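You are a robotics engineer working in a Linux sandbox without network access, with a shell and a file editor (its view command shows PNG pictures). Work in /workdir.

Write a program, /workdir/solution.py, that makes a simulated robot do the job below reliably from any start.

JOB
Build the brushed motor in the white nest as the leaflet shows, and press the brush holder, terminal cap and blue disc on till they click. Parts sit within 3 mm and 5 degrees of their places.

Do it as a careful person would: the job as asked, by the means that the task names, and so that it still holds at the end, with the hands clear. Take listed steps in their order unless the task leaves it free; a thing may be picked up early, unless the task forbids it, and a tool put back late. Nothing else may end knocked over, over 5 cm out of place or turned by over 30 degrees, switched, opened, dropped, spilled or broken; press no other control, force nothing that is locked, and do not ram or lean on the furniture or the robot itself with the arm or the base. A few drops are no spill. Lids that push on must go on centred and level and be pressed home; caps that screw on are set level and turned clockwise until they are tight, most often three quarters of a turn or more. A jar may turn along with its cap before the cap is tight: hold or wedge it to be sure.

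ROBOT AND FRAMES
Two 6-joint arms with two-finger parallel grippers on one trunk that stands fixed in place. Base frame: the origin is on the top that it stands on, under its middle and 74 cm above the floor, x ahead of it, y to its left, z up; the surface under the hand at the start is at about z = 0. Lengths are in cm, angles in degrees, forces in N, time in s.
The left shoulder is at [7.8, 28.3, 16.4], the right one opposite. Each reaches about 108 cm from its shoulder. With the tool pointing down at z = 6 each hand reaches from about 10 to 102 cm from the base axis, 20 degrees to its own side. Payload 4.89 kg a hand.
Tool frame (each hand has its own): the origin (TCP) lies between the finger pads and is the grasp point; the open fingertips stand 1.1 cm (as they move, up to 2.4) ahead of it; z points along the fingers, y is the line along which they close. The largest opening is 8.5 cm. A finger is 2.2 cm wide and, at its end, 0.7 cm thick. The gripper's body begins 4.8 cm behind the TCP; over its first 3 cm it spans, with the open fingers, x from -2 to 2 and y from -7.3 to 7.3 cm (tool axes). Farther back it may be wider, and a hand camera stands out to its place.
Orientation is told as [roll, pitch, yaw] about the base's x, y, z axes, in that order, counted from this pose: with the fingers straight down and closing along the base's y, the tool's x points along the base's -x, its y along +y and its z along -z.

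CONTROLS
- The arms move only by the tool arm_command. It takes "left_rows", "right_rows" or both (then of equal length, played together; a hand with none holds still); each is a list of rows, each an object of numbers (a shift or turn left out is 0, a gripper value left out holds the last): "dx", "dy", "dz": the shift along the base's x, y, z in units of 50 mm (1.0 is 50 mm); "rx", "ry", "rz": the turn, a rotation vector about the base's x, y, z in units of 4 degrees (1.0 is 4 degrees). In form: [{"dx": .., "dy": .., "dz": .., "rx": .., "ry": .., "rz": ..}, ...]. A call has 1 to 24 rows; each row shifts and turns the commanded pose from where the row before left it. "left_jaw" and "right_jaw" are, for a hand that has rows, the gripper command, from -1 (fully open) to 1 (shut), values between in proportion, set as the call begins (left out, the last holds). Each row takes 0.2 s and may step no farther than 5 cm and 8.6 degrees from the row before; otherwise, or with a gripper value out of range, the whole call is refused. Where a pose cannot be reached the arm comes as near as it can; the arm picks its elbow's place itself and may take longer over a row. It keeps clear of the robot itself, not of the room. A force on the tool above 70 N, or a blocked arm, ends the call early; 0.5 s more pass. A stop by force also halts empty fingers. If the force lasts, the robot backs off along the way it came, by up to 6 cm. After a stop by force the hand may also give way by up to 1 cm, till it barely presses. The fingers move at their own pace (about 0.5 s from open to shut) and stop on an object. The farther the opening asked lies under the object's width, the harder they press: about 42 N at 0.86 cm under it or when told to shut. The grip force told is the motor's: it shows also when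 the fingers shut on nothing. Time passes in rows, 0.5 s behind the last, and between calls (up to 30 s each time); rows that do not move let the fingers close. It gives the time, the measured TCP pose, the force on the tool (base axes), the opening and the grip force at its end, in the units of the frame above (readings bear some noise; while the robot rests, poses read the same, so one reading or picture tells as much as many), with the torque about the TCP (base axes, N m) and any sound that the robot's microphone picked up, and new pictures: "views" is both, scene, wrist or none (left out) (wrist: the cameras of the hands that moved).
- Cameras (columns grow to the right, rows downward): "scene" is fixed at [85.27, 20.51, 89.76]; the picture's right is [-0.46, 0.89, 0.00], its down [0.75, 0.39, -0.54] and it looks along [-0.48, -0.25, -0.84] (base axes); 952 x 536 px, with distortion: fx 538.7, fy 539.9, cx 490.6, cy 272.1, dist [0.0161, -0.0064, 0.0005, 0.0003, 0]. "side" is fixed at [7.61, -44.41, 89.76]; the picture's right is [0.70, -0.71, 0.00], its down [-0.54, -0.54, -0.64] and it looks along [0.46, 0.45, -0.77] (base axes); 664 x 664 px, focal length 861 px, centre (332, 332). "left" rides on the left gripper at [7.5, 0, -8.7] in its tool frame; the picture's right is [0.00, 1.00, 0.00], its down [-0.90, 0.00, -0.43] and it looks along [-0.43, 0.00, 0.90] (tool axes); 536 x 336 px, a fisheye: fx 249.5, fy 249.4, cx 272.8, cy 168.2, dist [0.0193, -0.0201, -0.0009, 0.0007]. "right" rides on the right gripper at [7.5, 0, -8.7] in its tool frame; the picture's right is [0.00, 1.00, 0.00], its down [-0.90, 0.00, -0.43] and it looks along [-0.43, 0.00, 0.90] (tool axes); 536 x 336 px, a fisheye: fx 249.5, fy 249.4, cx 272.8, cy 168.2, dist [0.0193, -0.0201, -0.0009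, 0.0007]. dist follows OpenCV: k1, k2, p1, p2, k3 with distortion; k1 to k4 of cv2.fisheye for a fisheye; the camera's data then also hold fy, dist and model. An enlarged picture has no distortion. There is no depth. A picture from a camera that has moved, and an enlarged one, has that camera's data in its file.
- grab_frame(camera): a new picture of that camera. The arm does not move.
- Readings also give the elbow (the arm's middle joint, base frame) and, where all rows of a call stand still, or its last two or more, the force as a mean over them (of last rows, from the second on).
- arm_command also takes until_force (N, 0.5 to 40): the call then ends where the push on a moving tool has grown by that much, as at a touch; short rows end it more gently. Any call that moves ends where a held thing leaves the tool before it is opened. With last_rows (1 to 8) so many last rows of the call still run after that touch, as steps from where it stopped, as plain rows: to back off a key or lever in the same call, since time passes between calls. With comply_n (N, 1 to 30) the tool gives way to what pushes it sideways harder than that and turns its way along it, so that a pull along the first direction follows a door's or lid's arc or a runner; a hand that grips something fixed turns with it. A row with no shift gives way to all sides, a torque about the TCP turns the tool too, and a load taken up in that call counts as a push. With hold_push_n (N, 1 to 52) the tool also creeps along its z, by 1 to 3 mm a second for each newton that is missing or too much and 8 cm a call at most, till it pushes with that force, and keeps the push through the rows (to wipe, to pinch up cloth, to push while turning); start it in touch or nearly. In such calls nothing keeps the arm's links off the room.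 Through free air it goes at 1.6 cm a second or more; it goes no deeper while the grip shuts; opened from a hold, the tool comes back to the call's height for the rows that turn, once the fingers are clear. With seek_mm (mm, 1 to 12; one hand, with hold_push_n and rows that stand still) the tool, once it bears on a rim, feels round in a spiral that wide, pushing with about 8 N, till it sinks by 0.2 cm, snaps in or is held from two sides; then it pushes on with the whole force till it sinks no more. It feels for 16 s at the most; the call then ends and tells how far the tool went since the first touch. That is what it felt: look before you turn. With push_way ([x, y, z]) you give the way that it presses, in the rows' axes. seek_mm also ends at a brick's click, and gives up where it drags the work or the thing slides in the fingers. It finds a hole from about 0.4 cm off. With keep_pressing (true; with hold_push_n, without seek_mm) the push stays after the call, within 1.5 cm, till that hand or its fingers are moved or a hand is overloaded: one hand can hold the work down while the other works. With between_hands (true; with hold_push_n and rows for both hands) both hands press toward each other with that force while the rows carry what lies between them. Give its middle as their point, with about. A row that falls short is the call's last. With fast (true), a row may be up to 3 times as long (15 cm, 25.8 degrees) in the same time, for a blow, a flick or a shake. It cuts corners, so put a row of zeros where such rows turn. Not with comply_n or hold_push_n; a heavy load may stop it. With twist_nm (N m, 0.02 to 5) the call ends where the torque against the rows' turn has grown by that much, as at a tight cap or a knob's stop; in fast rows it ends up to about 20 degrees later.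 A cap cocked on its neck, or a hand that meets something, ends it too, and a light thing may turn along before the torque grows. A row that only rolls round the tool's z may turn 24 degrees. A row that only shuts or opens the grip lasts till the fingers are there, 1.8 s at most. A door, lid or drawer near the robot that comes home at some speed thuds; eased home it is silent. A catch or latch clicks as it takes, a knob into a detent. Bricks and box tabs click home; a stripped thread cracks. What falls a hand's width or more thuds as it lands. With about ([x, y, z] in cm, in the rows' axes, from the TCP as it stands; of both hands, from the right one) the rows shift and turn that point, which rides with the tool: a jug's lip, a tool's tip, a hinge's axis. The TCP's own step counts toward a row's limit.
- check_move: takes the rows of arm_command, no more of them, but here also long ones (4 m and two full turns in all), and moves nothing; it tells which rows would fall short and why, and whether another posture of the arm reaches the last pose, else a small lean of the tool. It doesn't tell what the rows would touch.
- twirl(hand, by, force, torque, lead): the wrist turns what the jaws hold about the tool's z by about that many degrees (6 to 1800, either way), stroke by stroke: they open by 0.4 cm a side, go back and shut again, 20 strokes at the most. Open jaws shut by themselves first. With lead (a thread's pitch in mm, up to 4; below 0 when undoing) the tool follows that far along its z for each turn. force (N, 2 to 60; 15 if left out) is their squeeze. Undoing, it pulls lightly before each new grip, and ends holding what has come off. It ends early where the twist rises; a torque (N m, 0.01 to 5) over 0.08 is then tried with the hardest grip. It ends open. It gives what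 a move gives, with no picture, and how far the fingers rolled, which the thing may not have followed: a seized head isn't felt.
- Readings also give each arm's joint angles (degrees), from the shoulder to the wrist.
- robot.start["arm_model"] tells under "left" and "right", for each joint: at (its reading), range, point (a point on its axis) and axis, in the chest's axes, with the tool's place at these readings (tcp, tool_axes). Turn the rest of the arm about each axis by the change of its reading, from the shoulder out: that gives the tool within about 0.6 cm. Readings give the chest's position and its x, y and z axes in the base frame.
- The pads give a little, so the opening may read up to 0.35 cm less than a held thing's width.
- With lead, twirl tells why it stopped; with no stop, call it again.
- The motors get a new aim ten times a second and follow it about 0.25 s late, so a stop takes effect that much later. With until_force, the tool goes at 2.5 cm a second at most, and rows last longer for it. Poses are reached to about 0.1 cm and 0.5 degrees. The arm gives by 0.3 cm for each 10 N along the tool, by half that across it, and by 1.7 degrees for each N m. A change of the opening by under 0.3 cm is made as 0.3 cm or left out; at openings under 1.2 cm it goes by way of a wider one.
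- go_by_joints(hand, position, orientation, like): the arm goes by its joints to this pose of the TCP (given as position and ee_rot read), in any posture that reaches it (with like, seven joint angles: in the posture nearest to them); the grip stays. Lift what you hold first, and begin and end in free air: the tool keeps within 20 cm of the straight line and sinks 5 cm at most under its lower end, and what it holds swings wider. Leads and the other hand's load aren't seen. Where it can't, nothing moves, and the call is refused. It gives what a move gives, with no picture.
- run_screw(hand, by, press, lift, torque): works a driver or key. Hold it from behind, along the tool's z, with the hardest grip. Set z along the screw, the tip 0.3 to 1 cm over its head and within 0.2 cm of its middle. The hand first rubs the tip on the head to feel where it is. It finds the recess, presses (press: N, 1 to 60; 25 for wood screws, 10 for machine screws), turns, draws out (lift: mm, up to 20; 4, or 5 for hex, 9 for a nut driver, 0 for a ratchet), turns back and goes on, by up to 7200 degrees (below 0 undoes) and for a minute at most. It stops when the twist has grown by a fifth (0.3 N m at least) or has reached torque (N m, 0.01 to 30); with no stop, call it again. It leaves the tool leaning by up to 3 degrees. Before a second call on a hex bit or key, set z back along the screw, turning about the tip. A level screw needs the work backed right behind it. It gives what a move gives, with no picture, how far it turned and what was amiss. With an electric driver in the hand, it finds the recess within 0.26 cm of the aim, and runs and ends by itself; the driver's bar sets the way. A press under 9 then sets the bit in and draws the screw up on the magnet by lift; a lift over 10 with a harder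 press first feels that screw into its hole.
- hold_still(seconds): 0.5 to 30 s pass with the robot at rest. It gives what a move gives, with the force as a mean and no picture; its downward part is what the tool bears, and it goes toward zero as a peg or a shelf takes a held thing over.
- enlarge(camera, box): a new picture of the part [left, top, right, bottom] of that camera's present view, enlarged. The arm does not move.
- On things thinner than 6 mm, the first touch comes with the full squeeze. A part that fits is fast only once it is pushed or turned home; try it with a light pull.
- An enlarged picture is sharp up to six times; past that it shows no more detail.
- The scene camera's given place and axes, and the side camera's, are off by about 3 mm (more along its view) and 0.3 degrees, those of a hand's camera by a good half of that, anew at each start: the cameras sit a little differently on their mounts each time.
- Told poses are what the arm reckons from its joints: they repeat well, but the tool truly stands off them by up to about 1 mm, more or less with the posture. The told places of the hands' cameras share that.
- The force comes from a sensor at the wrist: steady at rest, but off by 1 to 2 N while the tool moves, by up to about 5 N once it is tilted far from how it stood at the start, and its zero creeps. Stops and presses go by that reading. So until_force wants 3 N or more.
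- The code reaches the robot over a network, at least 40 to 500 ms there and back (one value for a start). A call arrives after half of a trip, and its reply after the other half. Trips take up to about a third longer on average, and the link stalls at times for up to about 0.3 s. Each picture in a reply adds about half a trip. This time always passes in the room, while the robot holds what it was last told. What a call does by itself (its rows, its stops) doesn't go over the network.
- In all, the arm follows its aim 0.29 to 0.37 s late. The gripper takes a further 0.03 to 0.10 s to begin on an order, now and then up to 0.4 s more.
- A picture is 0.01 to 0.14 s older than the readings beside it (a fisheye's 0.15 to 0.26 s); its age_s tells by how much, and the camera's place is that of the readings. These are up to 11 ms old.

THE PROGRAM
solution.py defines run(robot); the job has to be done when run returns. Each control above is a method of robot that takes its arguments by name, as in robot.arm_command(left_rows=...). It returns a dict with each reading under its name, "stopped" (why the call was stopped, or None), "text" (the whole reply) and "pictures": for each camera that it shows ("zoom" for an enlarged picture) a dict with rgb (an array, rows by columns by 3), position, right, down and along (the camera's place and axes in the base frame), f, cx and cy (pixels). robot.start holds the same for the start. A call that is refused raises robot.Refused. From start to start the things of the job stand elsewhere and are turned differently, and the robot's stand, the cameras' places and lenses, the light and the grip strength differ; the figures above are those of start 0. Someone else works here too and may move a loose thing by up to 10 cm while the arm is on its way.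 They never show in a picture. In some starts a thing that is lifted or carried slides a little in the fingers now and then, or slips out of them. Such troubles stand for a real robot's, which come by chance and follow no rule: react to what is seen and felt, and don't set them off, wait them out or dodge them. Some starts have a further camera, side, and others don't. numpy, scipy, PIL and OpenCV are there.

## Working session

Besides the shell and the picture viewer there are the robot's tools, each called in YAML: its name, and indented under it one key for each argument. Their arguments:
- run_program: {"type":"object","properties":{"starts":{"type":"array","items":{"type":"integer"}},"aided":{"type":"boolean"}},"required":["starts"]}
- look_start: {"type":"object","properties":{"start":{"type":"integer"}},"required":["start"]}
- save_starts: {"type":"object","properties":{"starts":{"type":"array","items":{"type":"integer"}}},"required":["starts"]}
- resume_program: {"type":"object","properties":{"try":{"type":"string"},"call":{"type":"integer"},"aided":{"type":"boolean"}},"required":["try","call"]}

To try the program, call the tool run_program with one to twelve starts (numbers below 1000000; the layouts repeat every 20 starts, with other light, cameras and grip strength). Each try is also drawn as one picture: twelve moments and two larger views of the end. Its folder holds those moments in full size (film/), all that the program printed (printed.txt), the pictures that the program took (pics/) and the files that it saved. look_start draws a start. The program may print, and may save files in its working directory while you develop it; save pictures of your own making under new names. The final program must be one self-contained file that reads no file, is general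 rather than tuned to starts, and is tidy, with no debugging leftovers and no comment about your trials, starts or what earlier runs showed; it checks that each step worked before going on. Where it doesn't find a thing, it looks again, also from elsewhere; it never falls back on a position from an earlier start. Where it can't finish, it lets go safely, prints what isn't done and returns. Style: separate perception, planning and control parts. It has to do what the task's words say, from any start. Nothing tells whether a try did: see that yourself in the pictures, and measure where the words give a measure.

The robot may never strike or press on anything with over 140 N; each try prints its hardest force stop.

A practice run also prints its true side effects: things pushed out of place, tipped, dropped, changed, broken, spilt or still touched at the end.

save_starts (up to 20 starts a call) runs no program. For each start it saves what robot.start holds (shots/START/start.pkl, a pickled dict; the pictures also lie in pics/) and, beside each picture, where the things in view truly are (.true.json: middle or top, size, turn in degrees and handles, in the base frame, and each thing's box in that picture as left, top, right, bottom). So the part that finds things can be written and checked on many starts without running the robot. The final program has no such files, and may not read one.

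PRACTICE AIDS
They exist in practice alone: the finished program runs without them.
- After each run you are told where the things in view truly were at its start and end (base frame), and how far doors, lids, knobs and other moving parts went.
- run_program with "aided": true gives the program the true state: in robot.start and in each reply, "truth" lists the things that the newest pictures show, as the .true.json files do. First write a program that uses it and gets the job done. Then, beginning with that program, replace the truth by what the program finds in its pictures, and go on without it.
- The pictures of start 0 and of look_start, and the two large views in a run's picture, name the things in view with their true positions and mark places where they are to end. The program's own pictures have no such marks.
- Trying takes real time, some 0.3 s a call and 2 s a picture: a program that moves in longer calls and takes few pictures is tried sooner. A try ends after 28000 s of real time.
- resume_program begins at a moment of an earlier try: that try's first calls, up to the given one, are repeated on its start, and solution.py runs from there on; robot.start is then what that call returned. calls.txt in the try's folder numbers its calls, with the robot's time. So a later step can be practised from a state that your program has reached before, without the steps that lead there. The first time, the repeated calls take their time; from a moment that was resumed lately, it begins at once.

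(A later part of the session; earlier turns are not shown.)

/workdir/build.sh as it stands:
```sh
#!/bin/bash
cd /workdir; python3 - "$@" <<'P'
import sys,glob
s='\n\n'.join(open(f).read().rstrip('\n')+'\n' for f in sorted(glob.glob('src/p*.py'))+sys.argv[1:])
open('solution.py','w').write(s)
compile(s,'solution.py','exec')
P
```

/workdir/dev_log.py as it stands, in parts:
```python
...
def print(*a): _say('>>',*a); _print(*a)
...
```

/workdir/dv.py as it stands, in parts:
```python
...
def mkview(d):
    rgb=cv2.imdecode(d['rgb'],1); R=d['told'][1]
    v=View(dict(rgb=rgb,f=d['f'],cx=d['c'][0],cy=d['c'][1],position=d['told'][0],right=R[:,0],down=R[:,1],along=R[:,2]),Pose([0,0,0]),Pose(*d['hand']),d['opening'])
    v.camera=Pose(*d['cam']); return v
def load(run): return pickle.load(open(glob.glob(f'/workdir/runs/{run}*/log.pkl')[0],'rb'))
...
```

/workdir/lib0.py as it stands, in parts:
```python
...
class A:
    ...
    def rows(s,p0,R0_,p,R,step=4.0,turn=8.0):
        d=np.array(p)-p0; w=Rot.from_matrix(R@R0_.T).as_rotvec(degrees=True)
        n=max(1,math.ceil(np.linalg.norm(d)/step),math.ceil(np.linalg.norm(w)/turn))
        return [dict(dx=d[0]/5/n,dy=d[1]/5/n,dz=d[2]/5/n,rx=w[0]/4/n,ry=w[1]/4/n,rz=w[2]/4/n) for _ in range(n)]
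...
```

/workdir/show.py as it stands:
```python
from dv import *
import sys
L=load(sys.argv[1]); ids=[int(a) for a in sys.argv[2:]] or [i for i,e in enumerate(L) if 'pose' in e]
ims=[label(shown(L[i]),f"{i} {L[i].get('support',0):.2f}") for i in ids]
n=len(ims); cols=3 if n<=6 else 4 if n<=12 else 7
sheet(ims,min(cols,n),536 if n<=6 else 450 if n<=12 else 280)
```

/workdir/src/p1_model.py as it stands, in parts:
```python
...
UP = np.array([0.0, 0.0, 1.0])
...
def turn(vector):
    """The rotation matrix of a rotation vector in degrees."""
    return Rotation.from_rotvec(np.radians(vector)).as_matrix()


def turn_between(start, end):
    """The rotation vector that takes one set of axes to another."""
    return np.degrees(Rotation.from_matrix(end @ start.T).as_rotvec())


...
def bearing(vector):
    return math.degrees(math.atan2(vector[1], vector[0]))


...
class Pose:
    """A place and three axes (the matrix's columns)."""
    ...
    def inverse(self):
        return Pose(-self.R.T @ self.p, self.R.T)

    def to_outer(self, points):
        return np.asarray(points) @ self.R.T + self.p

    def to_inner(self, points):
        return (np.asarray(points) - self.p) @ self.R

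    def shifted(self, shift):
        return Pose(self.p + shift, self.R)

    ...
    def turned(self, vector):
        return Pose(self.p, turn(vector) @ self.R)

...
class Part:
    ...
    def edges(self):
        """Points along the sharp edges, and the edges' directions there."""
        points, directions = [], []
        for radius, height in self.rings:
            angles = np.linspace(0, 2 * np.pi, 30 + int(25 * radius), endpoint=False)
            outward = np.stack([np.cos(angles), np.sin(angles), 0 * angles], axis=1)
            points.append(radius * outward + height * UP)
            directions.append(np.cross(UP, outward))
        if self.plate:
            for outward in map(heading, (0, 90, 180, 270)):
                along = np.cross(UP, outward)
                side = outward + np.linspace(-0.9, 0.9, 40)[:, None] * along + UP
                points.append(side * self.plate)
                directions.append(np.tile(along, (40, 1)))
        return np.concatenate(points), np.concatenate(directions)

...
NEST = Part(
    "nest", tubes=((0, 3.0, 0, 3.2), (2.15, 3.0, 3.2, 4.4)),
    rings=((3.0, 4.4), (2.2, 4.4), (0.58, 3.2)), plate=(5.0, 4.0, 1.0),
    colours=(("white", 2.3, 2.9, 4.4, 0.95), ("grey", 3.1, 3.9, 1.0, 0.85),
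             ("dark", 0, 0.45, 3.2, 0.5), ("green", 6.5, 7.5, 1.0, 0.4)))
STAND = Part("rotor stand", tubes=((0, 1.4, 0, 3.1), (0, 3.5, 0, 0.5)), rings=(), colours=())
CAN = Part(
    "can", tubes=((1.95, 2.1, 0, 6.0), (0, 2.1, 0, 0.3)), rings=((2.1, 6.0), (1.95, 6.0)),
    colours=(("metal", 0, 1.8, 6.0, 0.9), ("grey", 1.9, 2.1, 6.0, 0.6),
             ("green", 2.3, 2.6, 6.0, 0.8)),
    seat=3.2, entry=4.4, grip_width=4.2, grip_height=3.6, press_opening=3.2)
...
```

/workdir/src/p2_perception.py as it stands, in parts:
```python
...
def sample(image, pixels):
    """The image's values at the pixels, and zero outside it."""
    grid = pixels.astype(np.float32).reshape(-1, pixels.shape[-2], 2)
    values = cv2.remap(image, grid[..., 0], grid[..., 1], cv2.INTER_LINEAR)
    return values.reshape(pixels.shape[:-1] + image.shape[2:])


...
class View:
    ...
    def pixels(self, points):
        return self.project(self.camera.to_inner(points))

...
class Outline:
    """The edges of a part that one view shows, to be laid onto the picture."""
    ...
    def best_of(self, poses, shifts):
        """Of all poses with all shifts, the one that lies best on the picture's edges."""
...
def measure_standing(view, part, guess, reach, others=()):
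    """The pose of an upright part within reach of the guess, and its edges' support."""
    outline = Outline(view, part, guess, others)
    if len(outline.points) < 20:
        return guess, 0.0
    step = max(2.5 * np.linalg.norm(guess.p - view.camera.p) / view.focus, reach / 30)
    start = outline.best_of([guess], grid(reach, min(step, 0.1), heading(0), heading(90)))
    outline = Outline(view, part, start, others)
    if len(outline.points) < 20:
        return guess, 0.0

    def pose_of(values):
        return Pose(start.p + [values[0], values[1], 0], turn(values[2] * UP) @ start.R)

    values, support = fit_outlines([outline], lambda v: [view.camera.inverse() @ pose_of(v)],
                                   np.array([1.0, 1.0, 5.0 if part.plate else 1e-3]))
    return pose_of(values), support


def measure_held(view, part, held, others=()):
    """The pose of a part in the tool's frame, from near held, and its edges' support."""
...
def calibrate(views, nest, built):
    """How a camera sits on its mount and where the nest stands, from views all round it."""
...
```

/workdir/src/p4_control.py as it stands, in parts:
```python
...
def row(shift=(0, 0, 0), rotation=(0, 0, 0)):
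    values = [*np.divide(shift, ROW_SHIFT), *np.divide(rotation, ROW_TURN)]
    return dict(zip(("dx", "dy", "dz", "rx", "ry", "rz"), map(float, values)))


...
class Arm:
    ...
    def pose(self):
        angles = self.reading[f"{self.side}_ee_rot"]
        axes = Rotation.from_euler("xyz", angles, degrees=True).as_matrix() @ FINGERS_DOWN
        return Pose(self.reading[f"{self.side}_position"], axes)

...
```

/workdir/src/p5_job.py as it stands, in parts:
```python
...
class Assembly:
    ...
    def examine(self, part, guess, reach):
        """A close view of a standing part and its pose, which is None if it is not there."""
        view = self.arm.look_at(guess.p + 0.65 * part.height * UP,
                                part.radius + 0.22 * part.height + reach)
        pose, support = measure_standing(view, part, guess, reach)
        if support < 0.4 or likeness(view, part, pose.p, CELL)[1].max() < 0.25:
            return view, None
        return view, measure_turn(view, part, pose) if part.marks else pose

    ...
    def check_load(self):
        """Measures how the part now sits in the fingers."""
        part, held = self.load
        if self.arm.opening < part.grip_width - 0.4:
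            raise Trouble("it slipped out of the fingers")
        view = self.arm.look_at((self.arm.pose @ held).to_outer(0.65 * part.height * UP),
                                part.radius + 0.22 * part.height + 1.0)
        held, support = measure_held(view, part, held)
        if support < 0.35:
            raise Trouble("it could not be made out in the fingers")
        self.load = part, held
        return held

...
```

View /workdir/pics/m.png

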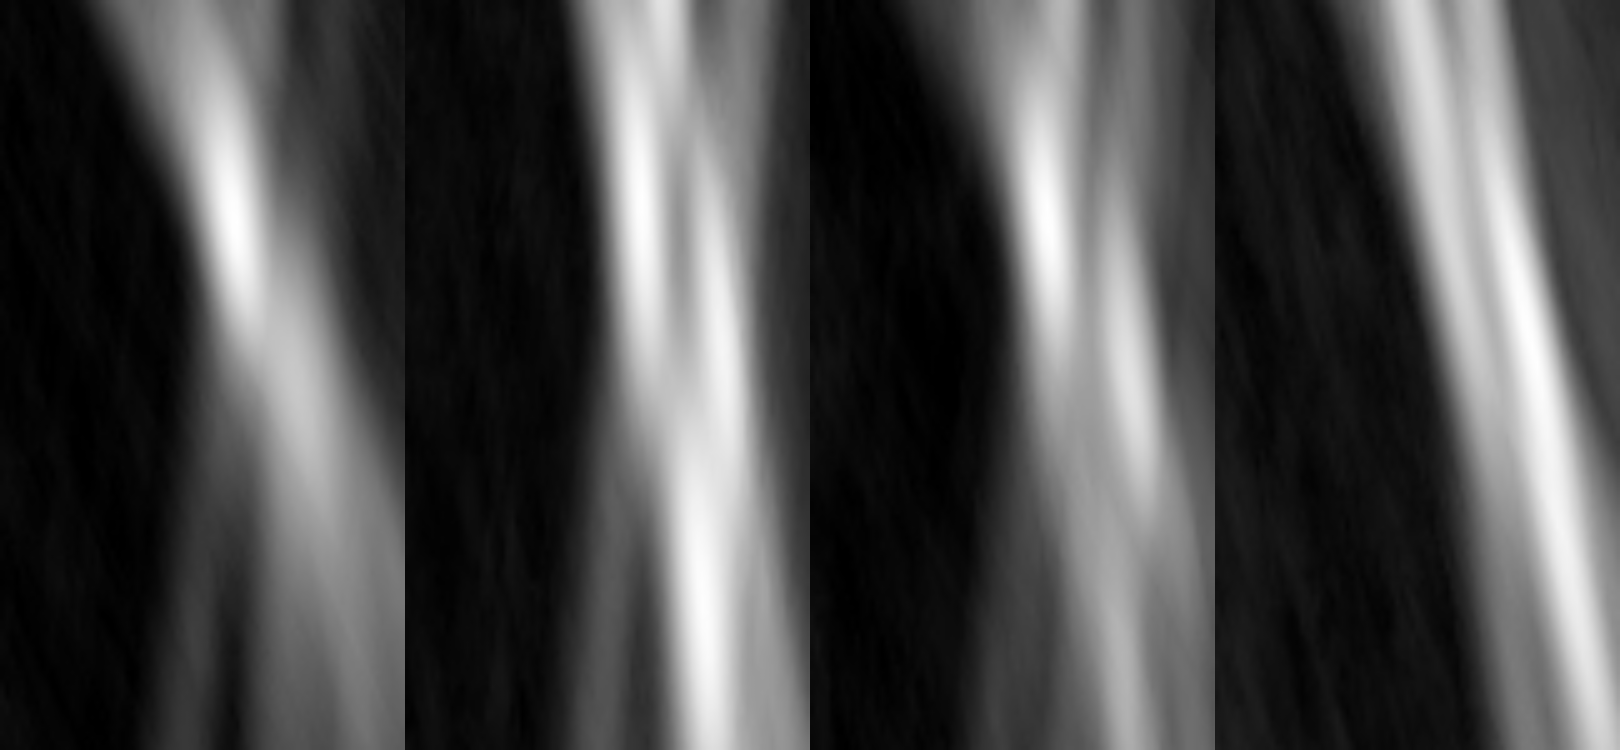

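```bash
cd /workdir && python3 - <<'E'
s=open('src/p1_model.py').read()
s=s.replace('''        if self.plate:
            for outward in map(heading, (0, 90, 180, 270)):
                along = np.cross(UP, outward)
                side = outward + np.linspace(-0.9, 0.9, 40)[:, None] * along + UP
                points.append(side * self.plate)
                directions.append(np.tile(along, (40, 1)))
''','''        for chamfer in ([0.14, 0.14, 0], [0, 0, 0.14]) if self.plate else ():
            for outward in map(heading, (0, 90, 180, 270)):
                along = np.cross(UP, outward)
                side = outward + np.linspace(-0.9, 0.9, 20)[:, None] * along + UP
                points.append(side * np.subtract(self.plate, chamfer))
                directions.append(np.tile(along, (20, 1)))
''').replace('plate=(5.0, 4.0, 1.0)','plate=(5.2, 4.2, 1.0)').replace('"green", 6.5, 7.5','"green", 6.7, 7.5')
open('src/p1_model.py','w').write(s)
s=open('src/p2_perception.py').read()
s=s.replace('''    outline = Outline(view, part, start, others)
    if len(outline.points) < 20:
        return guess, 0.0

    def pose_of(values):
        return Pose(start.p + [values[0], values[1], 0], turn(values[2] * UP) @ start.R)
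''','''    if part.plate:
        start = outline.best_of([start.turned(yaw * UP) for yaw in np.arange(-90, 90, 0.6)],
                                np.zeros((1, 3)))
    outline = Outline(view, part, start, others)
    if len(outline.points) < 20:
        return guess, 0.0

    def pose_of(values):
        return start.shifted([values[0], values[1], 0]).turned(values[2] * UP)
''')
open('src/p2_perception.py','w').write(s)
E
cat > t2.py <<'E'
from dv import *
L=load('010_start0'); e=L[4]; V=[mkview(d) for d in e['views']]; nest=Pose(*e['nest'])
for v in V:
    p,s=measure_standing(v,NEST,nest,1.0); print(p.p,p.yaw,s)
m,n=calibrate(V,nest,[]); print(m.p,turn_between(np.eye(3),m.R),n.p,n.yaw,n.tilt)
for k in range(5):
    m2,n2=calibrate(V[:k]+V[k+1:],nest,[]); print('  ',m2.p,turn_between(np.eye(3),m2.R),n2.p,n2.yaw)
for i in (5,6,7,8,14,15,16,19):
    v=mkview(L[i]['view']); v.camera=v.told_camera@m
    p,s=measure_standing(v,CAN,Pose(*L[i]['guess']),.6); h,s2=measure_held(v,CAN,v.hand.inverse()@p); q=v.hand@h
    print(i,p.p,round(s,2),(v.hand.inverse()@p).p,'free',q.p,q.to_outer(6*UP),round(q.tilt,2),round(s2,2))
E
python3 t2.py
```

```text
[31.856  0.078  0.   ] 89.85784015194847 0.383248730964467
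[31.911 -0.05   0.   ] 89.93798283137673 0.4336734693877551
[32.056 -0.035  0.   ] 89.98906578319213 0.4086294416243655
[31.933  0.126  0.   ] -269.44725677387106 0.44923857868020306
[31.93  -0.123  0.   ] -269.17905948284624 0.3078947368421053
[ 0.157  0.134 -0.194] [ 0.101 -0.102 -0.141] [31.932  0.025  0.   ] 89.99832628455823 0.0672046210145421
   [ 0.201  0.078 -0.203] [ 0.001 -0.242  0.022] [31.941  0.007  0.   ] 89.79619099630497
   [ 0.093  0.093 -0.199] [ 0.005  0.03  -0.055] [31.93   0.023  0.   ] 89.9810999010509
   [ 0.096  0.061 -0.195] [-0.02   0.068 -0.297] [31.937  0.049  0.   ] -269.79730496238244
   [ 0.181  0.141 -0.18 ] [ 0.113 -0.171 -0.03 ] [31.933  0.023  0.   ] 89.88504246782685
   [ 0.157  0.134 -0.194] [ 0.101 -0.102 -0.141] [31.932  0.025  0.   ] 89.99832628455823
5 [35.062  8.844  0.   ] 0.57 [-0.328  0.332 18.033] free [35.045  8.833  0.036] [35.052  8.837  6.036] 0.08 0.56
6 [35.07  8.85  0.  ] 0.6 [ 0.006 -0.173  9.545] free [35.076  8.853  0.002] [35.069  8.849  6.002] 0.08 0.58
7 [35.077  8.828  0.   ] 0.56 [-0.014 -0.076 17.971] free [35.069  8.823 -0.006] [35.079  8.829  5.994] 0.11 0.56
8 [35.065  8.868  0.   ] 0.58 [ 0.    -0.01   9.573] free [34.918  8.761  0.142] [35.004  8.812  6.141] 0.95 0.5
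14 [35.067  8.865  0.   ] 0.59 [-0.089 -0.101  9.513] free [35.155  8.914  0.009] [35.039  8.845  6.007] 1.29 0.5
15 [34.93   9.153  0.   ] 0.5 [-0.142  0.079  5.898] free [35.075  9.226 -0.052] [34.946  9.153  5.946] 1.41 0.46
16 [34.937  9.083  0.   ] 0.56 [-0.047  0.172 18.007] free [34.924  9.076 -0.003] [34.938  9.083  5.997] 0.14 0.56
19 [34.935  9.078  0.   ] 0.58 [-0.026 -0.068  9.516] free [34.947  9.083 -0.01 ] [34.94  9.08  5.99] 0.07 0.58
```

```bash
cd /workdir && cat >> dv.py <<'E'
def unwrap_ring(v,pose,r,z,w=.3,n=360):
    a=np.radians(np.arange(0,360,360/n)); rr=np.linspace(r+w,r-w,121)
    P=np.stack([rr[:,None]*np.cos(a),rr[:,None]*np.sin(a),z+0*rr[:,None]*a],-1)
    P=Pose(pose.p,pose.R@turn([0,0,bearing(pose.to_inner(v.camera.p))])).to_outer(P)
    im=sample(v.rgb,v.pixels(P)).copy(); im[60,::6]=(255,0,0); im[40,::30]=(0,255,255); im[80,::30]=(0,255,255); return im
E
cat > t2.py <<'E'
from dv import *
L=load('010_start0'); e=L[4]; V=[mkview(d) for d in e['views']]; nest=Pose(*e['nest'])
m,n=calibrate(V,nest,[]); rows=[]
ims=[]
for i in (5,6,14,15):
    v=mkview(L[i]['view']); v.camera=v.told_camera@m
    p,s=measure_standing(v,CAN,Pose(*L[i]['guess']),.6); ims.append(unwrap_ring(v,p,2.1,6))
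rows.append(np.hstack(ims))
for v in V: v.camera=v.told_camera@m
for r,z in NEST.rings: rows.append(np.hstack([unwrap_ring(v,n,r,z) for v in V[:4]]))
cv2.imwrite('pics/m.png',cv2.resize(np.vstack(rows),None,fx=1.3,fy=2)[...,::-1])
E
python3 t2.py
```

```text
(no output)
```

View /workdir/pics/m.png

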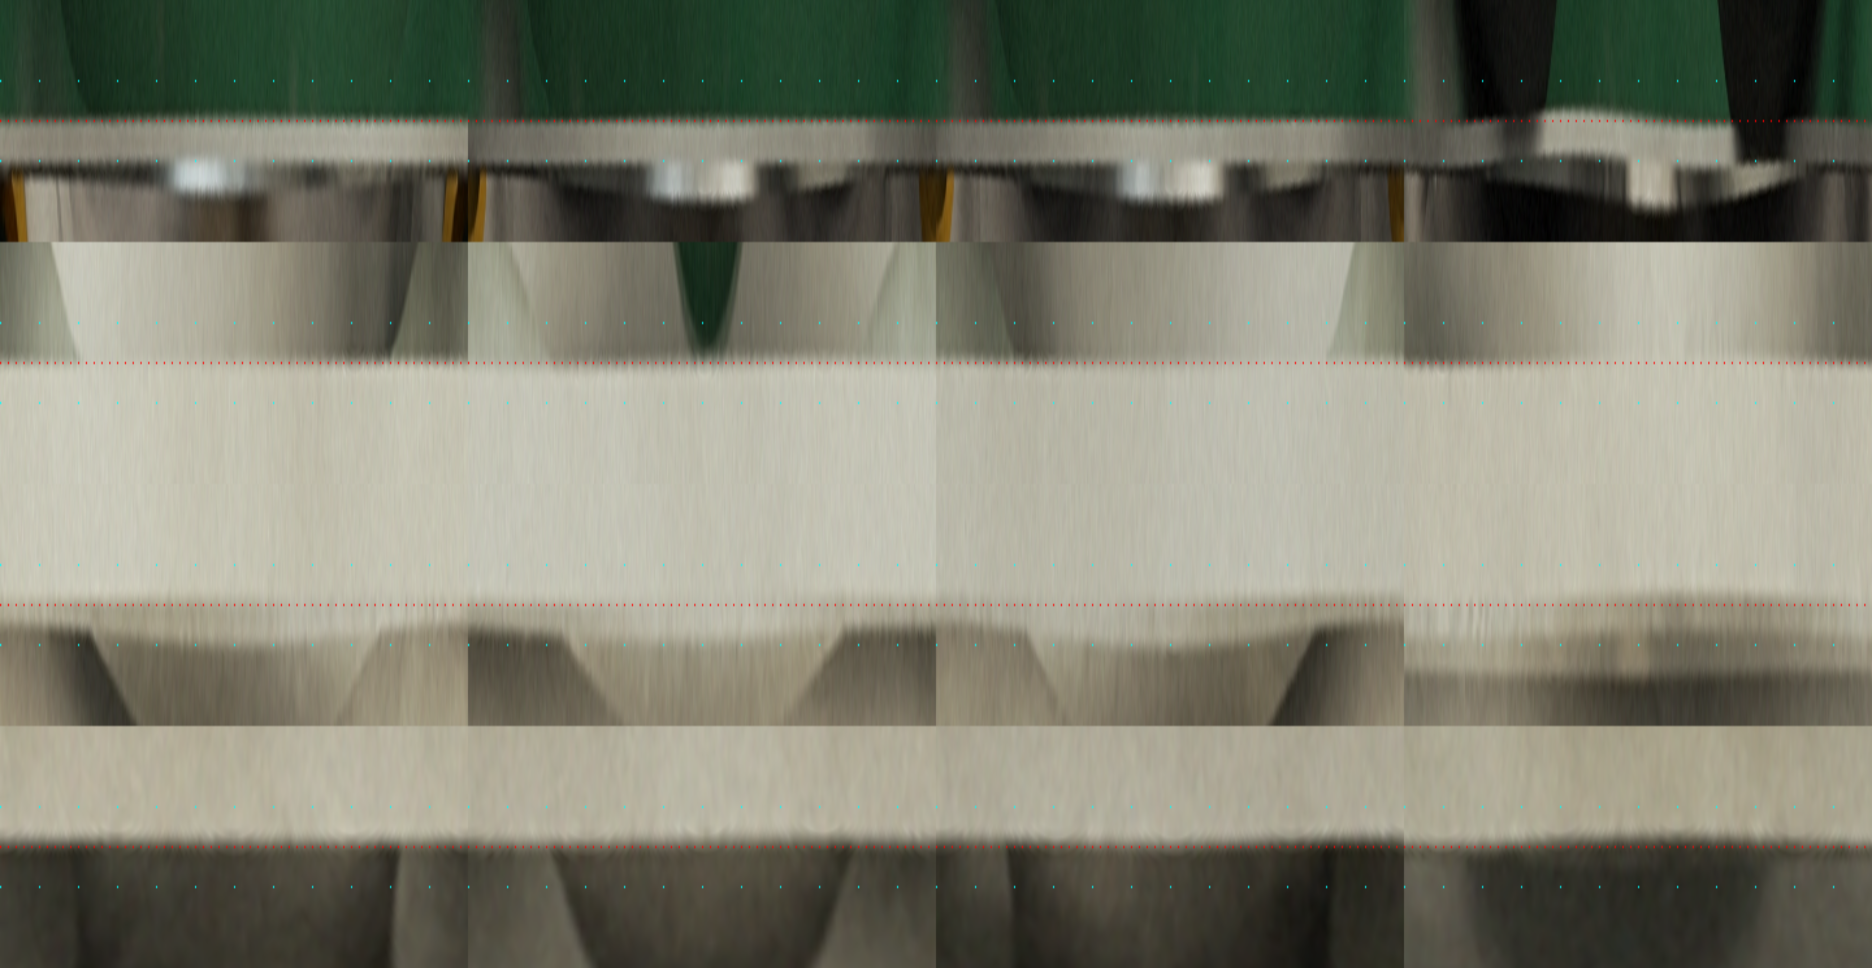

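```bash
cd /workdir && sed -i 's/rings=((2.1, 6.0), (1.95, 6.0))/rings=((2.1, 6.0), (2.0, 6.0))/; s/rings=((3.0, 4.4), (2.2, 4.4), (0.58, 3.2))/rings=((3.0, 4.4), (2.21, 4.4), (2.13, 4.32), (0.6, 3.2))/; s/(2.15, 3.0, 3.2, 4.4)/(2.15, 3.0, 3.2, 4.32)/' src/p1_model.py && sed -i 's/support < 0.4 or/support < 0.25 or/; s/if support < 0.35:/if support < 0.2:/' src/p5_job.py && cat > t2.py <<'E'
from dv import *
L=load('010_start0'); e=L[4]; V=[mkview(d) for d in e['views']]; nest=Pose(*e['nest'])
m,n=calibrate(V,nest,[]); print(m.p,turn_between(np.eye(3),m.R),n.p,n.yaw,n.tilt)
for k in range(5):
    m2,n2=calibrate(V[:k]+V[k+1:],nest,[]); print('  ',m2.p,turn_between(np.eye(3),m2.R),n2.p,n2.yaw)
for v in V:
    v.camera=v.told_camera@m; p,s=measure_standing(v,NEST,n,1.0); print(p.p,p.yaw,s)
for i in (5,6,7,8,14,15,16,19):
    v=mkview(L[i]['view']); v.camera=v.told_camera@m
    p,s=measure_standing(v,CAN,Pose(*L[i]['guess']),.6); h,s2=measure_held(v,CAN,v.hand.inverse()@p); q=v.hand@h
    print(i,p.p,round(s,2),(v.hand.inverse()@p).p,'free',q.p,q.to_outer(6*UP),round(q.tilt,2),round(s2,2))
E
python3 t2.py; ./build.sh dev_log.py
```

```text
[ 0.177  0.18  -0.19 ] [ 0.184 -0.156 -0.105] [31.928  0.018  0.   ] 89.94543211412307 0.017439889472622334
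   [ 0.188  0.255 -0.166] [ 0.345 -0.089 -0.393] [31.916  0.024  0.   ] -269.7444463246843
   [ 0.105  0.114 -0.205] [ 0.026 -0.004  0.002] [31.926  0.015  0.   ] 89.91619976992305
   [ 0.195  0.21  -0.188] [ 0.237 -0.235  0.024] [31.917  0.008  0.   ] 89.78509409987171
   [ 0.187  0.187 -0.176] [ 0.197 -0.182 -0.074] [31.93   0.014  0.   ] 89.92526005095829
   [ 0.16   0.147 -0.194] [ 0.125 -0.113 -0.131] [31.932  0.025  0.   ] 89.98815740071936
[31.932  0.018  0.   ] 89.9701053609038 0.7426778242677824
[31.932  0.022  0.   ] 89.94277013682688 0.7259414225941423
[31.935  0.026  0.   ] 89.97133684256218 0.7426778242677824
[31.92   0.019  0.   ] 89.92215181780625 0.6736401673640168
[31.912  0.003  0.   ] 89.99937989604362 0.7354838709677419
5 [35.077  8.851  0.   ] 0.92 [-0.345  0.331 18.033] free [35.079  8.852  0.005] [35.075  8.85   6.005] 0.04 0.93
6 [35.091  8.87   0.   ] 0.92 [-0.022 -0.165  9.545] free [35.087  8.867 -0.002] [35.092  8.871  5.998] 0.06 0.92
7 [35.09   8.836  0.   ] 0.96 [-0.029 -0.077 17.971] free [35.109  8.845 -0.041] [35.103  8.842  5.959] 0.06 0.94
8 [35.085  8.889  0.   ] 0.93 [-0.028 -0.002  9.572] free [35.088  8.888 -0.012] [35.091  8.891  5.988] 0.04 0.93
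14 [35.088  8.886  0.   ] 0.93 [-0.117 -0.093  9.513] free [35.083  8.882  0.001] [35.088  8.886  6.001] 0.06 0.93
15 [34.966  9.172  0.   ] 0.76 [-0.182  0.079  5.898] free [34.986  9.1    0.01 ] [34.956  9.173  6.01 ] 0.76 0.87
16 [34.95  9.09  0.  ] 0.96 [-0.063  0.171 18.007] free [34.966  9.098 -0.04 ] [34.963  9.096  5.96 ] 0.04 0.94
19 [34.955  9.098  0.   ] 0.93 [-0.054 -0.06   9.516] free [34.958  9.098 -0.015] [34.963  9.102  5.985] 0.06 0.92
```

run_program:
  starts: [0]

```text
start 0: the program ran to its end; ended at 366 s after 285 calls; force stops 0; side effects: none; picture: runs/011_start0/film.png
truly, at the start (base frame, cm): large motor can middle [35.1, 8.8, 3.0], turned 99.0 degrees; flux sleeve middle [32.1, 18.2, 1.6], turned -115.0 degrees; ferrite magnet ring middle [27.8, 10.4, 1.8], turned -4.0 degrees; large wound rotor middle [37.0, -14.0, 6.3], turned -90.0 degrees; brush holder middle [42.7, -0.4, 0.8], turned 31.0 degrees; terminal cap middle [24.7, -12.1, 0.8], turned 26.0 degrees; speed sensor disc middle [31.2, -11.8, 0.7], turned 100.0 degrees; parts bin middle [65.5, 48.0, 3.0], turned -93.0 degrees; leaflet middle [57.8, 7.1, 13.3], turned -88.0 degrees; parts bin middle [65.5, -48.0, 3.0], turned -87.0 degrees
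truly, at the end (base frame, cm): large motor can middle [32.0, 0.0, 6.2], turned 106.0 degrees; flux sleeve middle [32.0, 0.1, 6.0], turned -128.0 degrees; ferrite magnet ring middle [32.0, 0.1, 6.0], turned -18.0 degrees; large wound rotor middle [32.0, 0.0, 7.2], turned -59.0 degrees; brush holder middle [32.0, 0.0, 9.6], turned 90.0 degrees; terminal cap middle [24.7, -12.1, 0.8], turned 26.0 degrees; speed sensor disc middle [31.2, -11.8, 0.7], turned 100.0 degrees; leaflet middle [57.8, 7.1, 13.3], turned -88.0 degrees; parts bin middle [65.5, 48.0, 3.0], turned -93.0 degrees
can lowered -0.02 [-1.2 -2.1  6. ]
can inspect -0.033039198005974324 clicks 0
flux sleeve lowered -0.09 [-0.3  0.3  1.9]
flux sleeve inspect -0.1830066810697737 clicks 0
magnet ring: the right arm was stopped on its way
magnet ring lowered 2.42 [-0.4 -0.7  0.9]
magnet ring inspect None clicks 0
rotor: the fingers did not get it
rotor lowered 0.26 [-1.  0.  1.]
rotor inspect 0.08809753482943372 clicks 0
brush holder lowered 0.1 [ 0.9 -0.6  1.5]
brush holder: the right arm was stopped on its way
brush holder: it was not found
brush holder: it was not found
brush holder: it was not found
Stopped: it was not found
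```

```bash
cd /workdir && cat runs/011_start0/log.txt | cut -c1-220 | head -90; python3 show.py 011_start0
```

```text
#0 wide [42 -18 34]
#1 wide [42 18 34]
#2 wide [22 20 34]
#3 wide [24 -14 34]
#4 cal 5 ('[-0.08 0.08 -0.20]', '[-0.03 0.61 -1.61]', '[31.93 0.03 0.00]', -268.34, 0.01)
#5 standing can [35.08 8.83 0.00] d [0.17 0.09 0.00] rot [0.0 0.0 -0.0] sup 0.94 like 1.00
#6 standing can [35.04 8.84 0.00] d [-0.03 0.01 0.00] rot [0.0 0.0 -0.0] sup 0.91 like 0.99
   t64 r [35.10 8.85 5.78] yaw 45 o 5.71 F [0.4 0.6 0.7] {'until_force': 5} 
   t66 r [35.10 8.85 5.79] yaw 45 o 4.2 F [0.5 0.5 0.7]  
#7 standing can [35.01 8.87 0.00] d [-0.04 0.03 0.00] rot [0.0 0.0 0.0] sup 0.89 like 0.60
#8 held can [0.06 0.06 5.99] d [-0.04 -0.01 0.16] rot [0.2 -0.4 -0.0] sup 0.83 
   t73 r [32.05 0.08 9.17] yaw 47 o 4.16 F [-1.2 -2.1 6.0] {'until_force': 8} 
>> can lowered -0.02 [-1.2 -2.1  6. ]
#9 height can [31.94 0.06 3.17] d [0.00 0.03 -0.03] rot [0.0 0.0 0.0] sup 0.88 
>> can inspect -0.033039198005974324 clicks 0
#10 standing flux sleeve [32.08 18.29 0.00] d [0.06 0.14 0.00] rot [0.0 0.0 -0.0] sup 0.66 like 0.99
#11 standing flux sleeve [32.04 18.28 0.00] d [-0.04 -0.01 0.00] rot [0.0 0.0 0.0] sup 0.83 like 0.99
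   t91 r [32.03 18.34 2.74] yaw 60 o 6.19 F [-0.3 -0.4 0.1] {'until_force': 5} 
   t93 r [32.04 18.33 2.75] yaw 60 o 4.64 F [-0.2 0.0 0.1]  
#12 standing flux sleeve [31.95 18.32 0.00] d [-0.09 0.05 0.00] rot [0.0 0.0 0.0] sup 0.89 like 0.99
#13 held flux sleeve [0.11 0.06 2.82] d [-0.02 0.02 0.02] rot [-0.3 -0.0 0.0] sup 0.85 
   t108 r [32.05 0.14 7.13] yaw 47 o 4.64 F [-0.3 0.3 1.9] {'until_force': 8} 
>> flux sleeve lowered -0.09 [-0.3  0.3  1.9]
#14 height flux sleeve [31.99 0.16 4.22] d [0.06 0.13 -0.18] rot [0.0 0.0 0.0] sup 0.86 
>> flux sleeve inspect -0.1830066810697737 clicks 0
#15 standing magnet ring [27.78 10.44 0.00] d [-0.04 0.03 0.00] rot [0.0 0.0 0.0] sup 0.92 like 1.00
#16 standing magnet ring [27.77 10.46 0.00] d [-0.02 0.01 0.00] rot [0.0 0.0 0.0] sup 0.74 like 0.99
   t125 r [27.82 10.50 4.82] yaw 60 o 5.31 F [-0.5 0.1 0.5] {'until_force': 5} 
   t127 r [27.81 10.49 4.83] yaw 60 o 3.8 F [-0.6 0.1 0.6]  
#17 standing magnet ring [27.70 10.46 0.00] d [-0.06 0.01 0.00] rot [0.0 0.0 -0.0] sup 0.77 like 0.98
   t129 r [30.13 4.78 15.08] yaw 53 o 0.0 F [-0.5 -0.1 0.9]  stopped in row 8 (right hand): the held thing left the tool; the commanded pose is now the heard: thud
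>> magnet ring: the right arm was stopped on its way
#18 wide [42 -18 34]
#19 wide [42 18 34]
#20 standing magnet ring [26.54 10.67 0.00] d [-0.24 0.48 0.00] rot [0.0 0.0 -0.0] sup 0.94 like 0.99
#21 standing magnet ring [26.54 10.73 0.00] d [0.00 0.06 0.00] rot [0.0 0.0 0.0] sup 0.74 like 0.99
   t155 r [26.58 10.77 4.83] yaw 30 o 5.4 F [0.5 -0.3 0.6] {'until_force': 5} 
   t156 r [26.59 10.76 4.83] yaw 30 o 3.8 F [0.3 -0.1 0.8]  
#22 standing magnet ring [26.49 10.77 0.00] d [-0.06 0.04 0.00] rot [0.0 0.0 -0.0] sup 0.75 like 0.98
#23 held magnet ring [0.12 0.05 4.84] d [-0.02 -0.00 0.01] rot [0.0 -0.1 -0.0] sup 0.66 
   t170 r [32.03 0.09 11.46] yaw 32 o 3.8 F [-0.4 -0.7 0.9] {'until_force': 8} stopped in row 15 (right hand): the force on the tool changed by as much as was asked; the
>> magnet ring lowered 2.42 [-0.4 -0.7  0.9]
#24 height magnet ring [31.90 0.03 6.25] d [-0.03 -0.00 2.05] rot [0.0 0.0 0.0] sup 0.28 
>> magnet ring inspect None clicks 0
#25 standing rotor [36.90 -13.99 0.60] d [0.06 0.10 0.00] rot [0.0 0.0 0.0] sup 0.56 like 0.98
#26 standing rotor [36.89 -13.98 0.60] d [-0.01 0.01 0.00] rot [0.0 0.0 -0.0] sup 0.61 like 0.98
   t186 r [36.88 -14.03 11.78] yaw 15 o 1.99 F [-0.1 0.1 0.5] {'until_force': 5} 
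   t187 r [36.88 -14.04 11.79] yaw 15 o 0.48 F [0.0 -0.7 0.3]  
#27 standing rotor [36.86 -13.94 0.60] d [-0.03 0.03 0.00] rot [0.0 0.0 0.0] sup 0.51 like 0.25
>> rotor: the fingers did not get it
#28 wide [42 -18 34]
#29 wide [42 18 34]
#30 wide [22 20 34]
#31 wide [24 -14 34]
#32 standing rotor [36.89 -13.94 0.60] d [-0.03 -0.36 0.00] rot [0.0 0.0 0.0] sup 0.55 like 0.98
#33 standing rotor [36.89 -13.94 0.60] d [-0.01 0.00 0.00] rot [0.0 0.0 -0.0] sup 0.64 like 0.98
   t215 r [36.87 -13.93 11.67] yaw -0 o 1.99 F [0.3 0.0 1.0] {'until_force': 5} 
   t216 r [36.87 -13.94 11.68] yaw -0 o 0.48 F [0.5 -0.2 0.9]  
#34 standing rotor [36.87 -13.91 0.60] d [-0.02 0.03 0.00] rot [0.0 0.0 0.0] sup 0.48 like 0.31
#35 held rotor [-0.09 0.05 10.85] d [-0.14 -0.02 -0.24] rot [0.2 -2.0 -0.0] sup 0.63 
   t230 r [32.18 0.15 12.60] yaw 32 o 0.48 F [-1.0 0.0 1.0] {'until_force': 8} stopped in row 23 (right hand): the force on the tool changed by as much as was asked; the
>> rotor lowered 0.26 [-1.  0.  1.]
#36 height rotor [31.92 0.04 1.59] d [-0.02 0.01 0.09] rot [0.0 0.0 0.0] sup 0.66 
>> rotor inspect 0.08809753482943372 clicks 0
#37 standing brush holder [42.62 -0.42 0.00] d [-0.51 0.00 0.00] rot [0.0 0.0 -0.0] sup 0.94 like 0.97
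   turn 32.9
#38 standing brush holder [42.55 -0.38 0.00] d [-0.06 0.04 0.00] rot [0.0 0.0 -0.0] sup 0.85 like 0.97
   turn 33.1
   t245 r [42.46 -0.36 2.81] yaw 33 o 5.67 F [0.5 -0.1 0.9] {'until_force': 5} 
   t246 r [42.46 -0.36 2.82] yaw 33 o 4.2 F [0.3 -0.2 1.1]  
#39 standing brush holder [42.46 -0.27 0.00] d [-0.09 0.11 0.00] rot [0.0 0.0 0.0] sup 0.87 like 0.96
   turn 33.0
#40 held brush holder [-0.04 0.06 2.85] d [-0.02 0.00 0.03] rot [0.0 -0.1 0.0] sup 0.88 
   t262 r [32.00 -0.05 11.75] yaw -268 o 4.2 F [0.9 -0.6 1.5] {'until_force': 8} stopped in row 20 (right hand): the force on the tool changed by as much as was asked; the
>> brush holder lowered 0.1 [ 0.9 -0.6  1.5]
   t264 r [32.01 -0.02 11.74] yaw -268 o 4.2 F [-0.9 -5.9 15.9] {'hold_push_n': 15} 
   t266 r [32.02 -0.04 11.72] yaw -268 o 4.2 F [-3.7 -5.8 23.8] {'hold_push_n': 25} 
   t268 r [32.01 -0.06 11.63] yaw -268 o 4.2 F [-4.7 -10.7 35.9] {'hold_push_n': 35}  heard: snap
>> brush holder: the right arm was stopped on its way
#41 wide [42 -18 34]
#42 wide [42 18 34]
#43 wide [22 20 34]
#44 wide [24 -14 34]
#45 wide [32 0 34]
#46 wide [40 -36 34]
#47 wide [58 -20 34]
#48 wide [58 20 34]
>> brush holder: it was not found
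#49 wide [42 -18 34]
#50 wide [42 18 34]
```

View /workdir/pics/m.png

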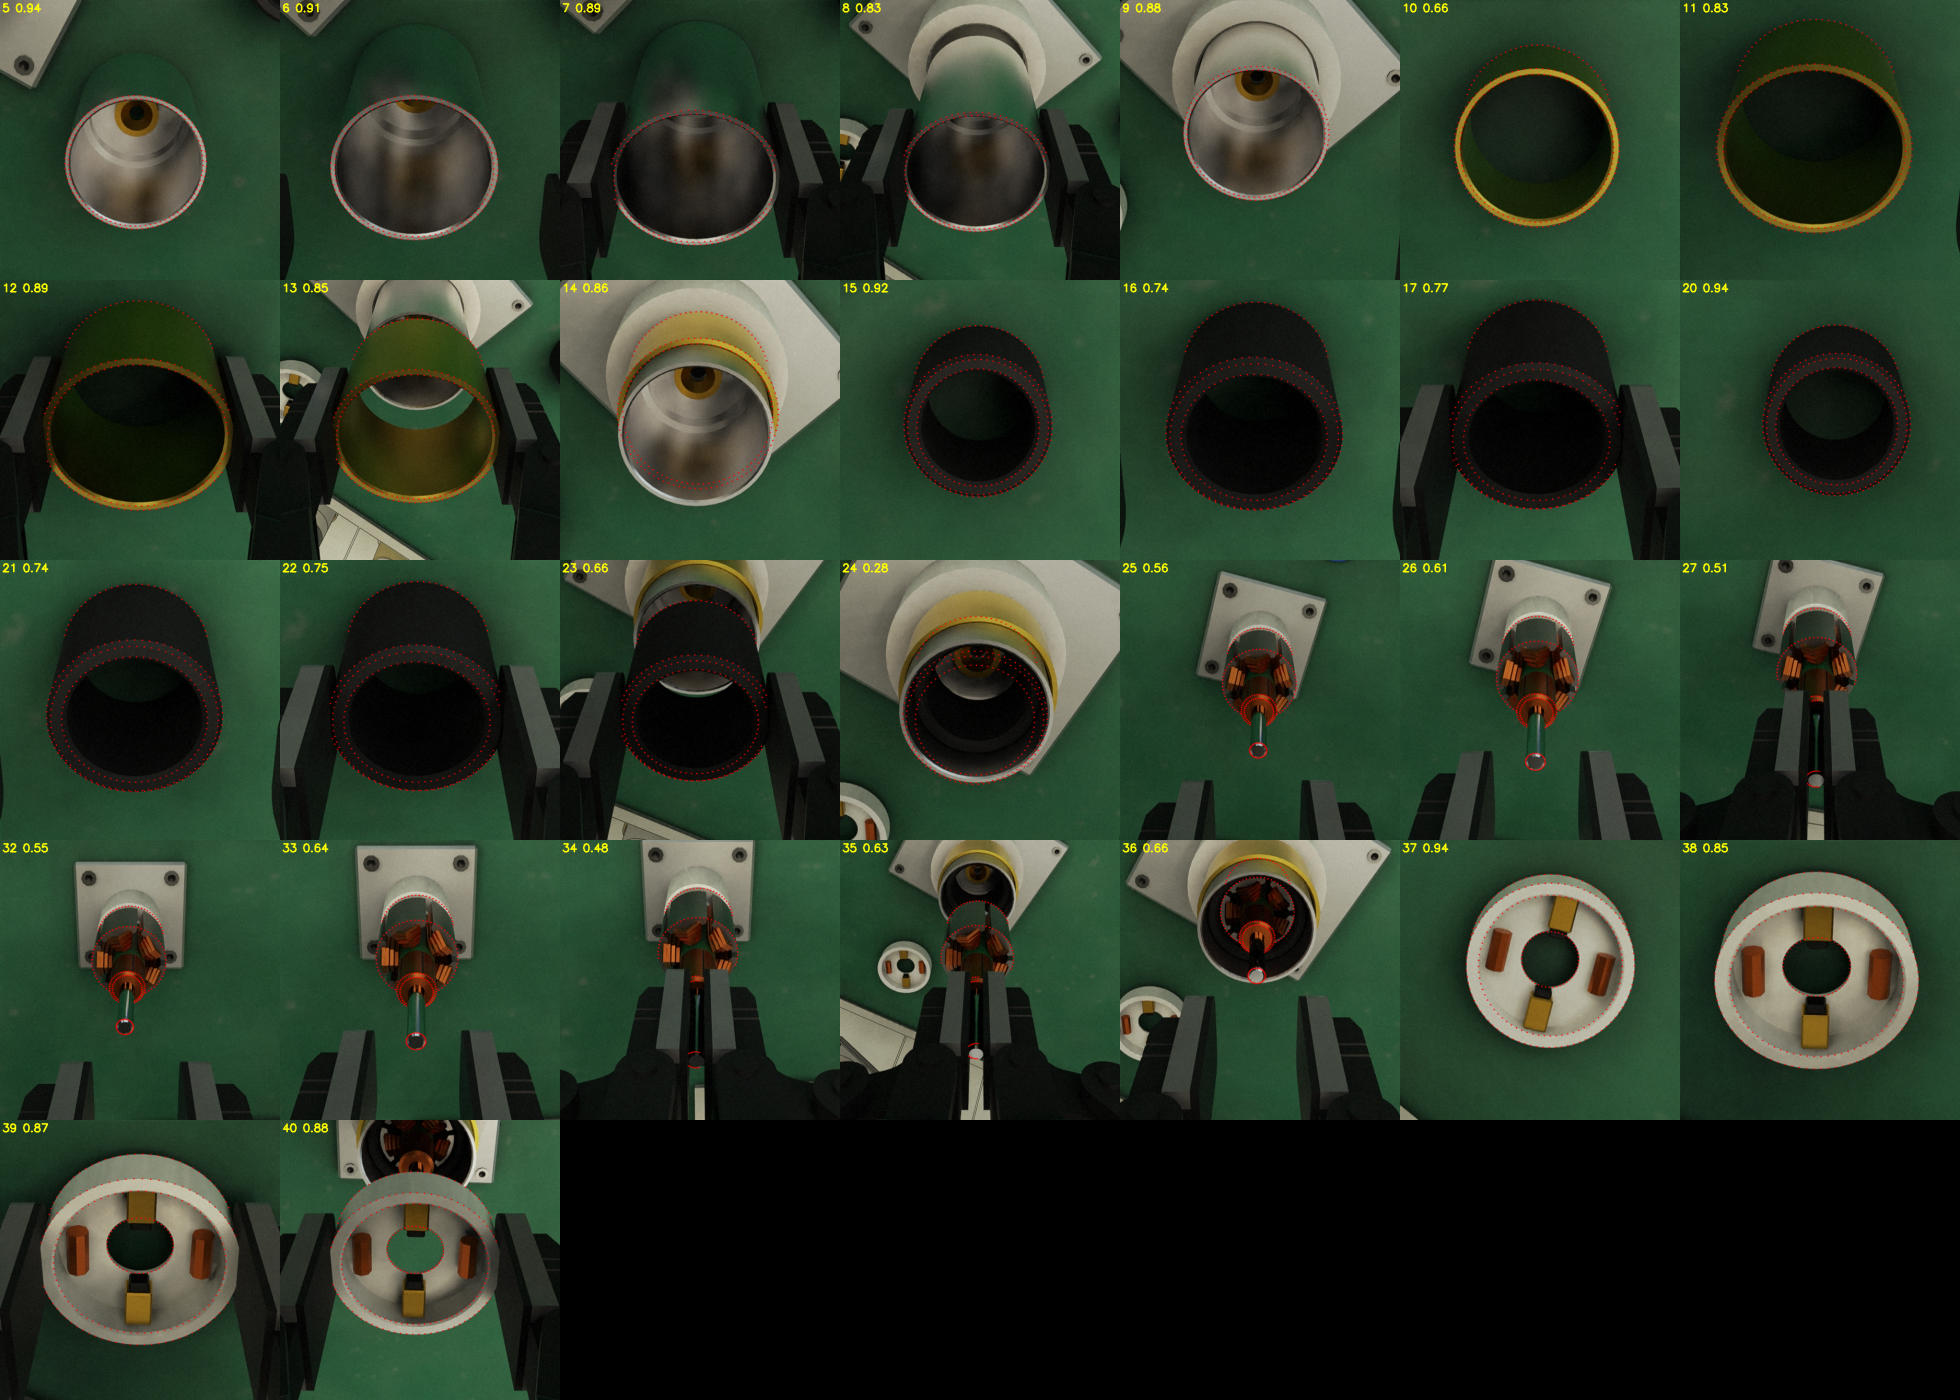

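```bash
cd /workdir && grep -n "" runs/011_start0/calls.txt | sed -n '50,56p;183,200p' | cut -c1-260
```

```text
50:50 76.0 s arm_command
51:51 76.0 s enlarge
52:52 76.3 s check_move
53:53 78.8 s arm_command
54:54 78.8 s enlarge
55:55 79.1 s check_move
56:56 80.9 s arm_command
183:183 238.2 s arm_command
184:184 238.3 s enlarge
185:185 239.5 s arm_command
186:186 240.6 s arm_command
187:187 241.7 s arm_command
188:188 242.8 s arm_command
189:189 245.3 s arm_command
190:190 246.4 s arm_command
191:191 246.4 s enlarge
192:192 246.7 s check_move
193:193 250.6 s arm_command
194:194 250.7 s enlarge
195:195 252.6 s arm_command
196:196 253.7 s arm_command
197:197 254.8 s arm_command
198:198 255.8 s arm_command
199:199 256.9 s arm_command
200:200 261.9 s arm_command
```

```bash
cd /workdir && sed -n '200,208p' runs/011_start0/calls.txt; cat > dev_x.py <<'E'
def run(robot):
    r=robot
    def st(tag,l): print(tag,l['time'],l['right_position'],l['right_ee_rot'],l['right_contact_force'],l['right_opening'],[x for x in l['text'].splitlines() if not x.startswith(('left','right','chest','time'))])
    st('start',r.start)
    st('still',r.arm_command(right_rows=[row()]*2))
    st('push15',r.arm_command(right_rows=[row()]*6,hold_push_n=15,push_way=[0,0,-1]))
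    st('still',r.arm_command(right_rows=[row()]*2))
    st('push35',r.arm_command(right_rows=[row()]*6,hold_push_n=35,push_way=[0,0,-1]))
    st('still',r.arm_command(right_rows=[row()]*2))
    st('still',r.arm_command(right_rows=[row()]*2))
    st('open',r.arm_command(right_rows=[row()],right_jaw=-0.34))
    st('up1',r.arm_command(right_rows=[row([0,0,1]),row()]))
    st('up3',r.arm_command(right_rows=[row([0,0,3]),row()]))
E
./build.sh dev_x.py
```

```text
200 261.9 s arm_command
201 263.8 s arm_command
202 265.6 s arm_command
203 267.5 s arm_command
204 269.5 s arm_command
205 271.2 s arm_command
206 272.1 s arm_command
207 273.3 s arm_command
208 273.4 s check_move
```

resume_program:
  try: "011_start0"
  call: 200

```text
start 0: the program ran to its end; ended at 274 s after 9 calls; force stops 0; side effects: none; picture: runs/012_start0/film.png
truly, at the start (base frame, cm): large motor can middle [35.1, 8.8, 3.0], turned 99.0 degrees; flux sleeve middle [32.1, 18.2, 1.6], turned -115.0 degrees; ferrite magnet ring middle [27.8, 10.4, 1.8], turned -4.0 degrees; large wound rotor middle [37.0, -14.0, 6.3], turned -90.0 degrees; brush holder middle [42.7, -0.4, 0.8], turned 31.0 degrees; terminal cap middle [24.7, -12.1, 0.8], turned 26.0 degrees; speed sensor disc middle [31.2, -11.8, 0.7], turned 100.0 degrees; parts bin middle [65.5, 48.0, 3.0], turned -93.0 degrees; leaflet middle [57.8, 7.1, 13.3], turned -88.0 degrees; parts bin middle [65.5, -48.0, 3.0], turned -87.0 degrees
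truly, at the end (base frame, cm): large motor can middle [32.0, 0.0, 6.2], turned 106.0 degrees; flux sleeve middle [32.0, 0.1, 6.0], turned -128.0 degrees; ferrite magnet ring middle [32.0, 0.1, 6.0], turned -18.0 degrees; large wound rotor middle [32.0, 0.0, 7.2], turned -59.0 degrees; brush holder middle [32.0, 0.0, 9.6], turned 90.0 degrees; terminal cap middle [24.7, -12.1, 0.8], turned 26.0 degrees; speed sensor disc middle [31.2, -11.8, 0.7], turned 100.0 degrees; leaflet middle [57.8, 7.1, 13.3], turned -88.0 degrees
start 261.9 [31.99, -0.06, 11.75] [-0.4, 0.0, 91.8] [0.9, -0.6, 1.5] 4.2 ["stopped in row 20 (right hand): the force on the tool changed by as much as was asked; the commanded pose now lies on the row's line, as far along as the tool got"]
still 262.9 [31.96, -0.01, 11.77] [-0.5, 0.1, 91.8] [1.6, -1.6, 1.1] 4.2 []
push15 264.9 [32.0, -0.05, 11.73] [-0.4, 0.0, 91.8] [-1.6, -4.2, 16.3] 4.2 []
still 265.9 [32.0, -0.05, 11.73] [-0.4, 0.0, 91.8] [-1.8, -4.2, 16.3] 4.2 []
push35 267.8 [32.01, -0.06, 11.61] [-0.4, 0.0, 91.8] [-3.9, -9.6, 34.1] 4.2 ['heard: snap']
still 268.9 [32.01, -0.06, 11.61] [-0.4, 0.0, 91.8] [-3.8, -9.9, 34.1] 4.2 []
still 270.0 [32.01, -0.06, 11.61] [-0.5, 0.0, 91.8] [-4.0, -9.6, 34.3] 4.2 []
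open 271.9 [32.0, -0.07, 11.61] [-0.4, -0.1, 91.8] [0.1, 0.5, 0.4] 5.67 []
up1 273.0 [31.96, 0.03, 11.32] [-0.4, -0.1, 91.8] [0.1, 0.1, 0.6] 5.67 []
up3 274.1 [31.97, 0.01, 14.33] [-0.5, -0.1, 91.8] [0.2, 0.1, 0.1] 5.67 []
```

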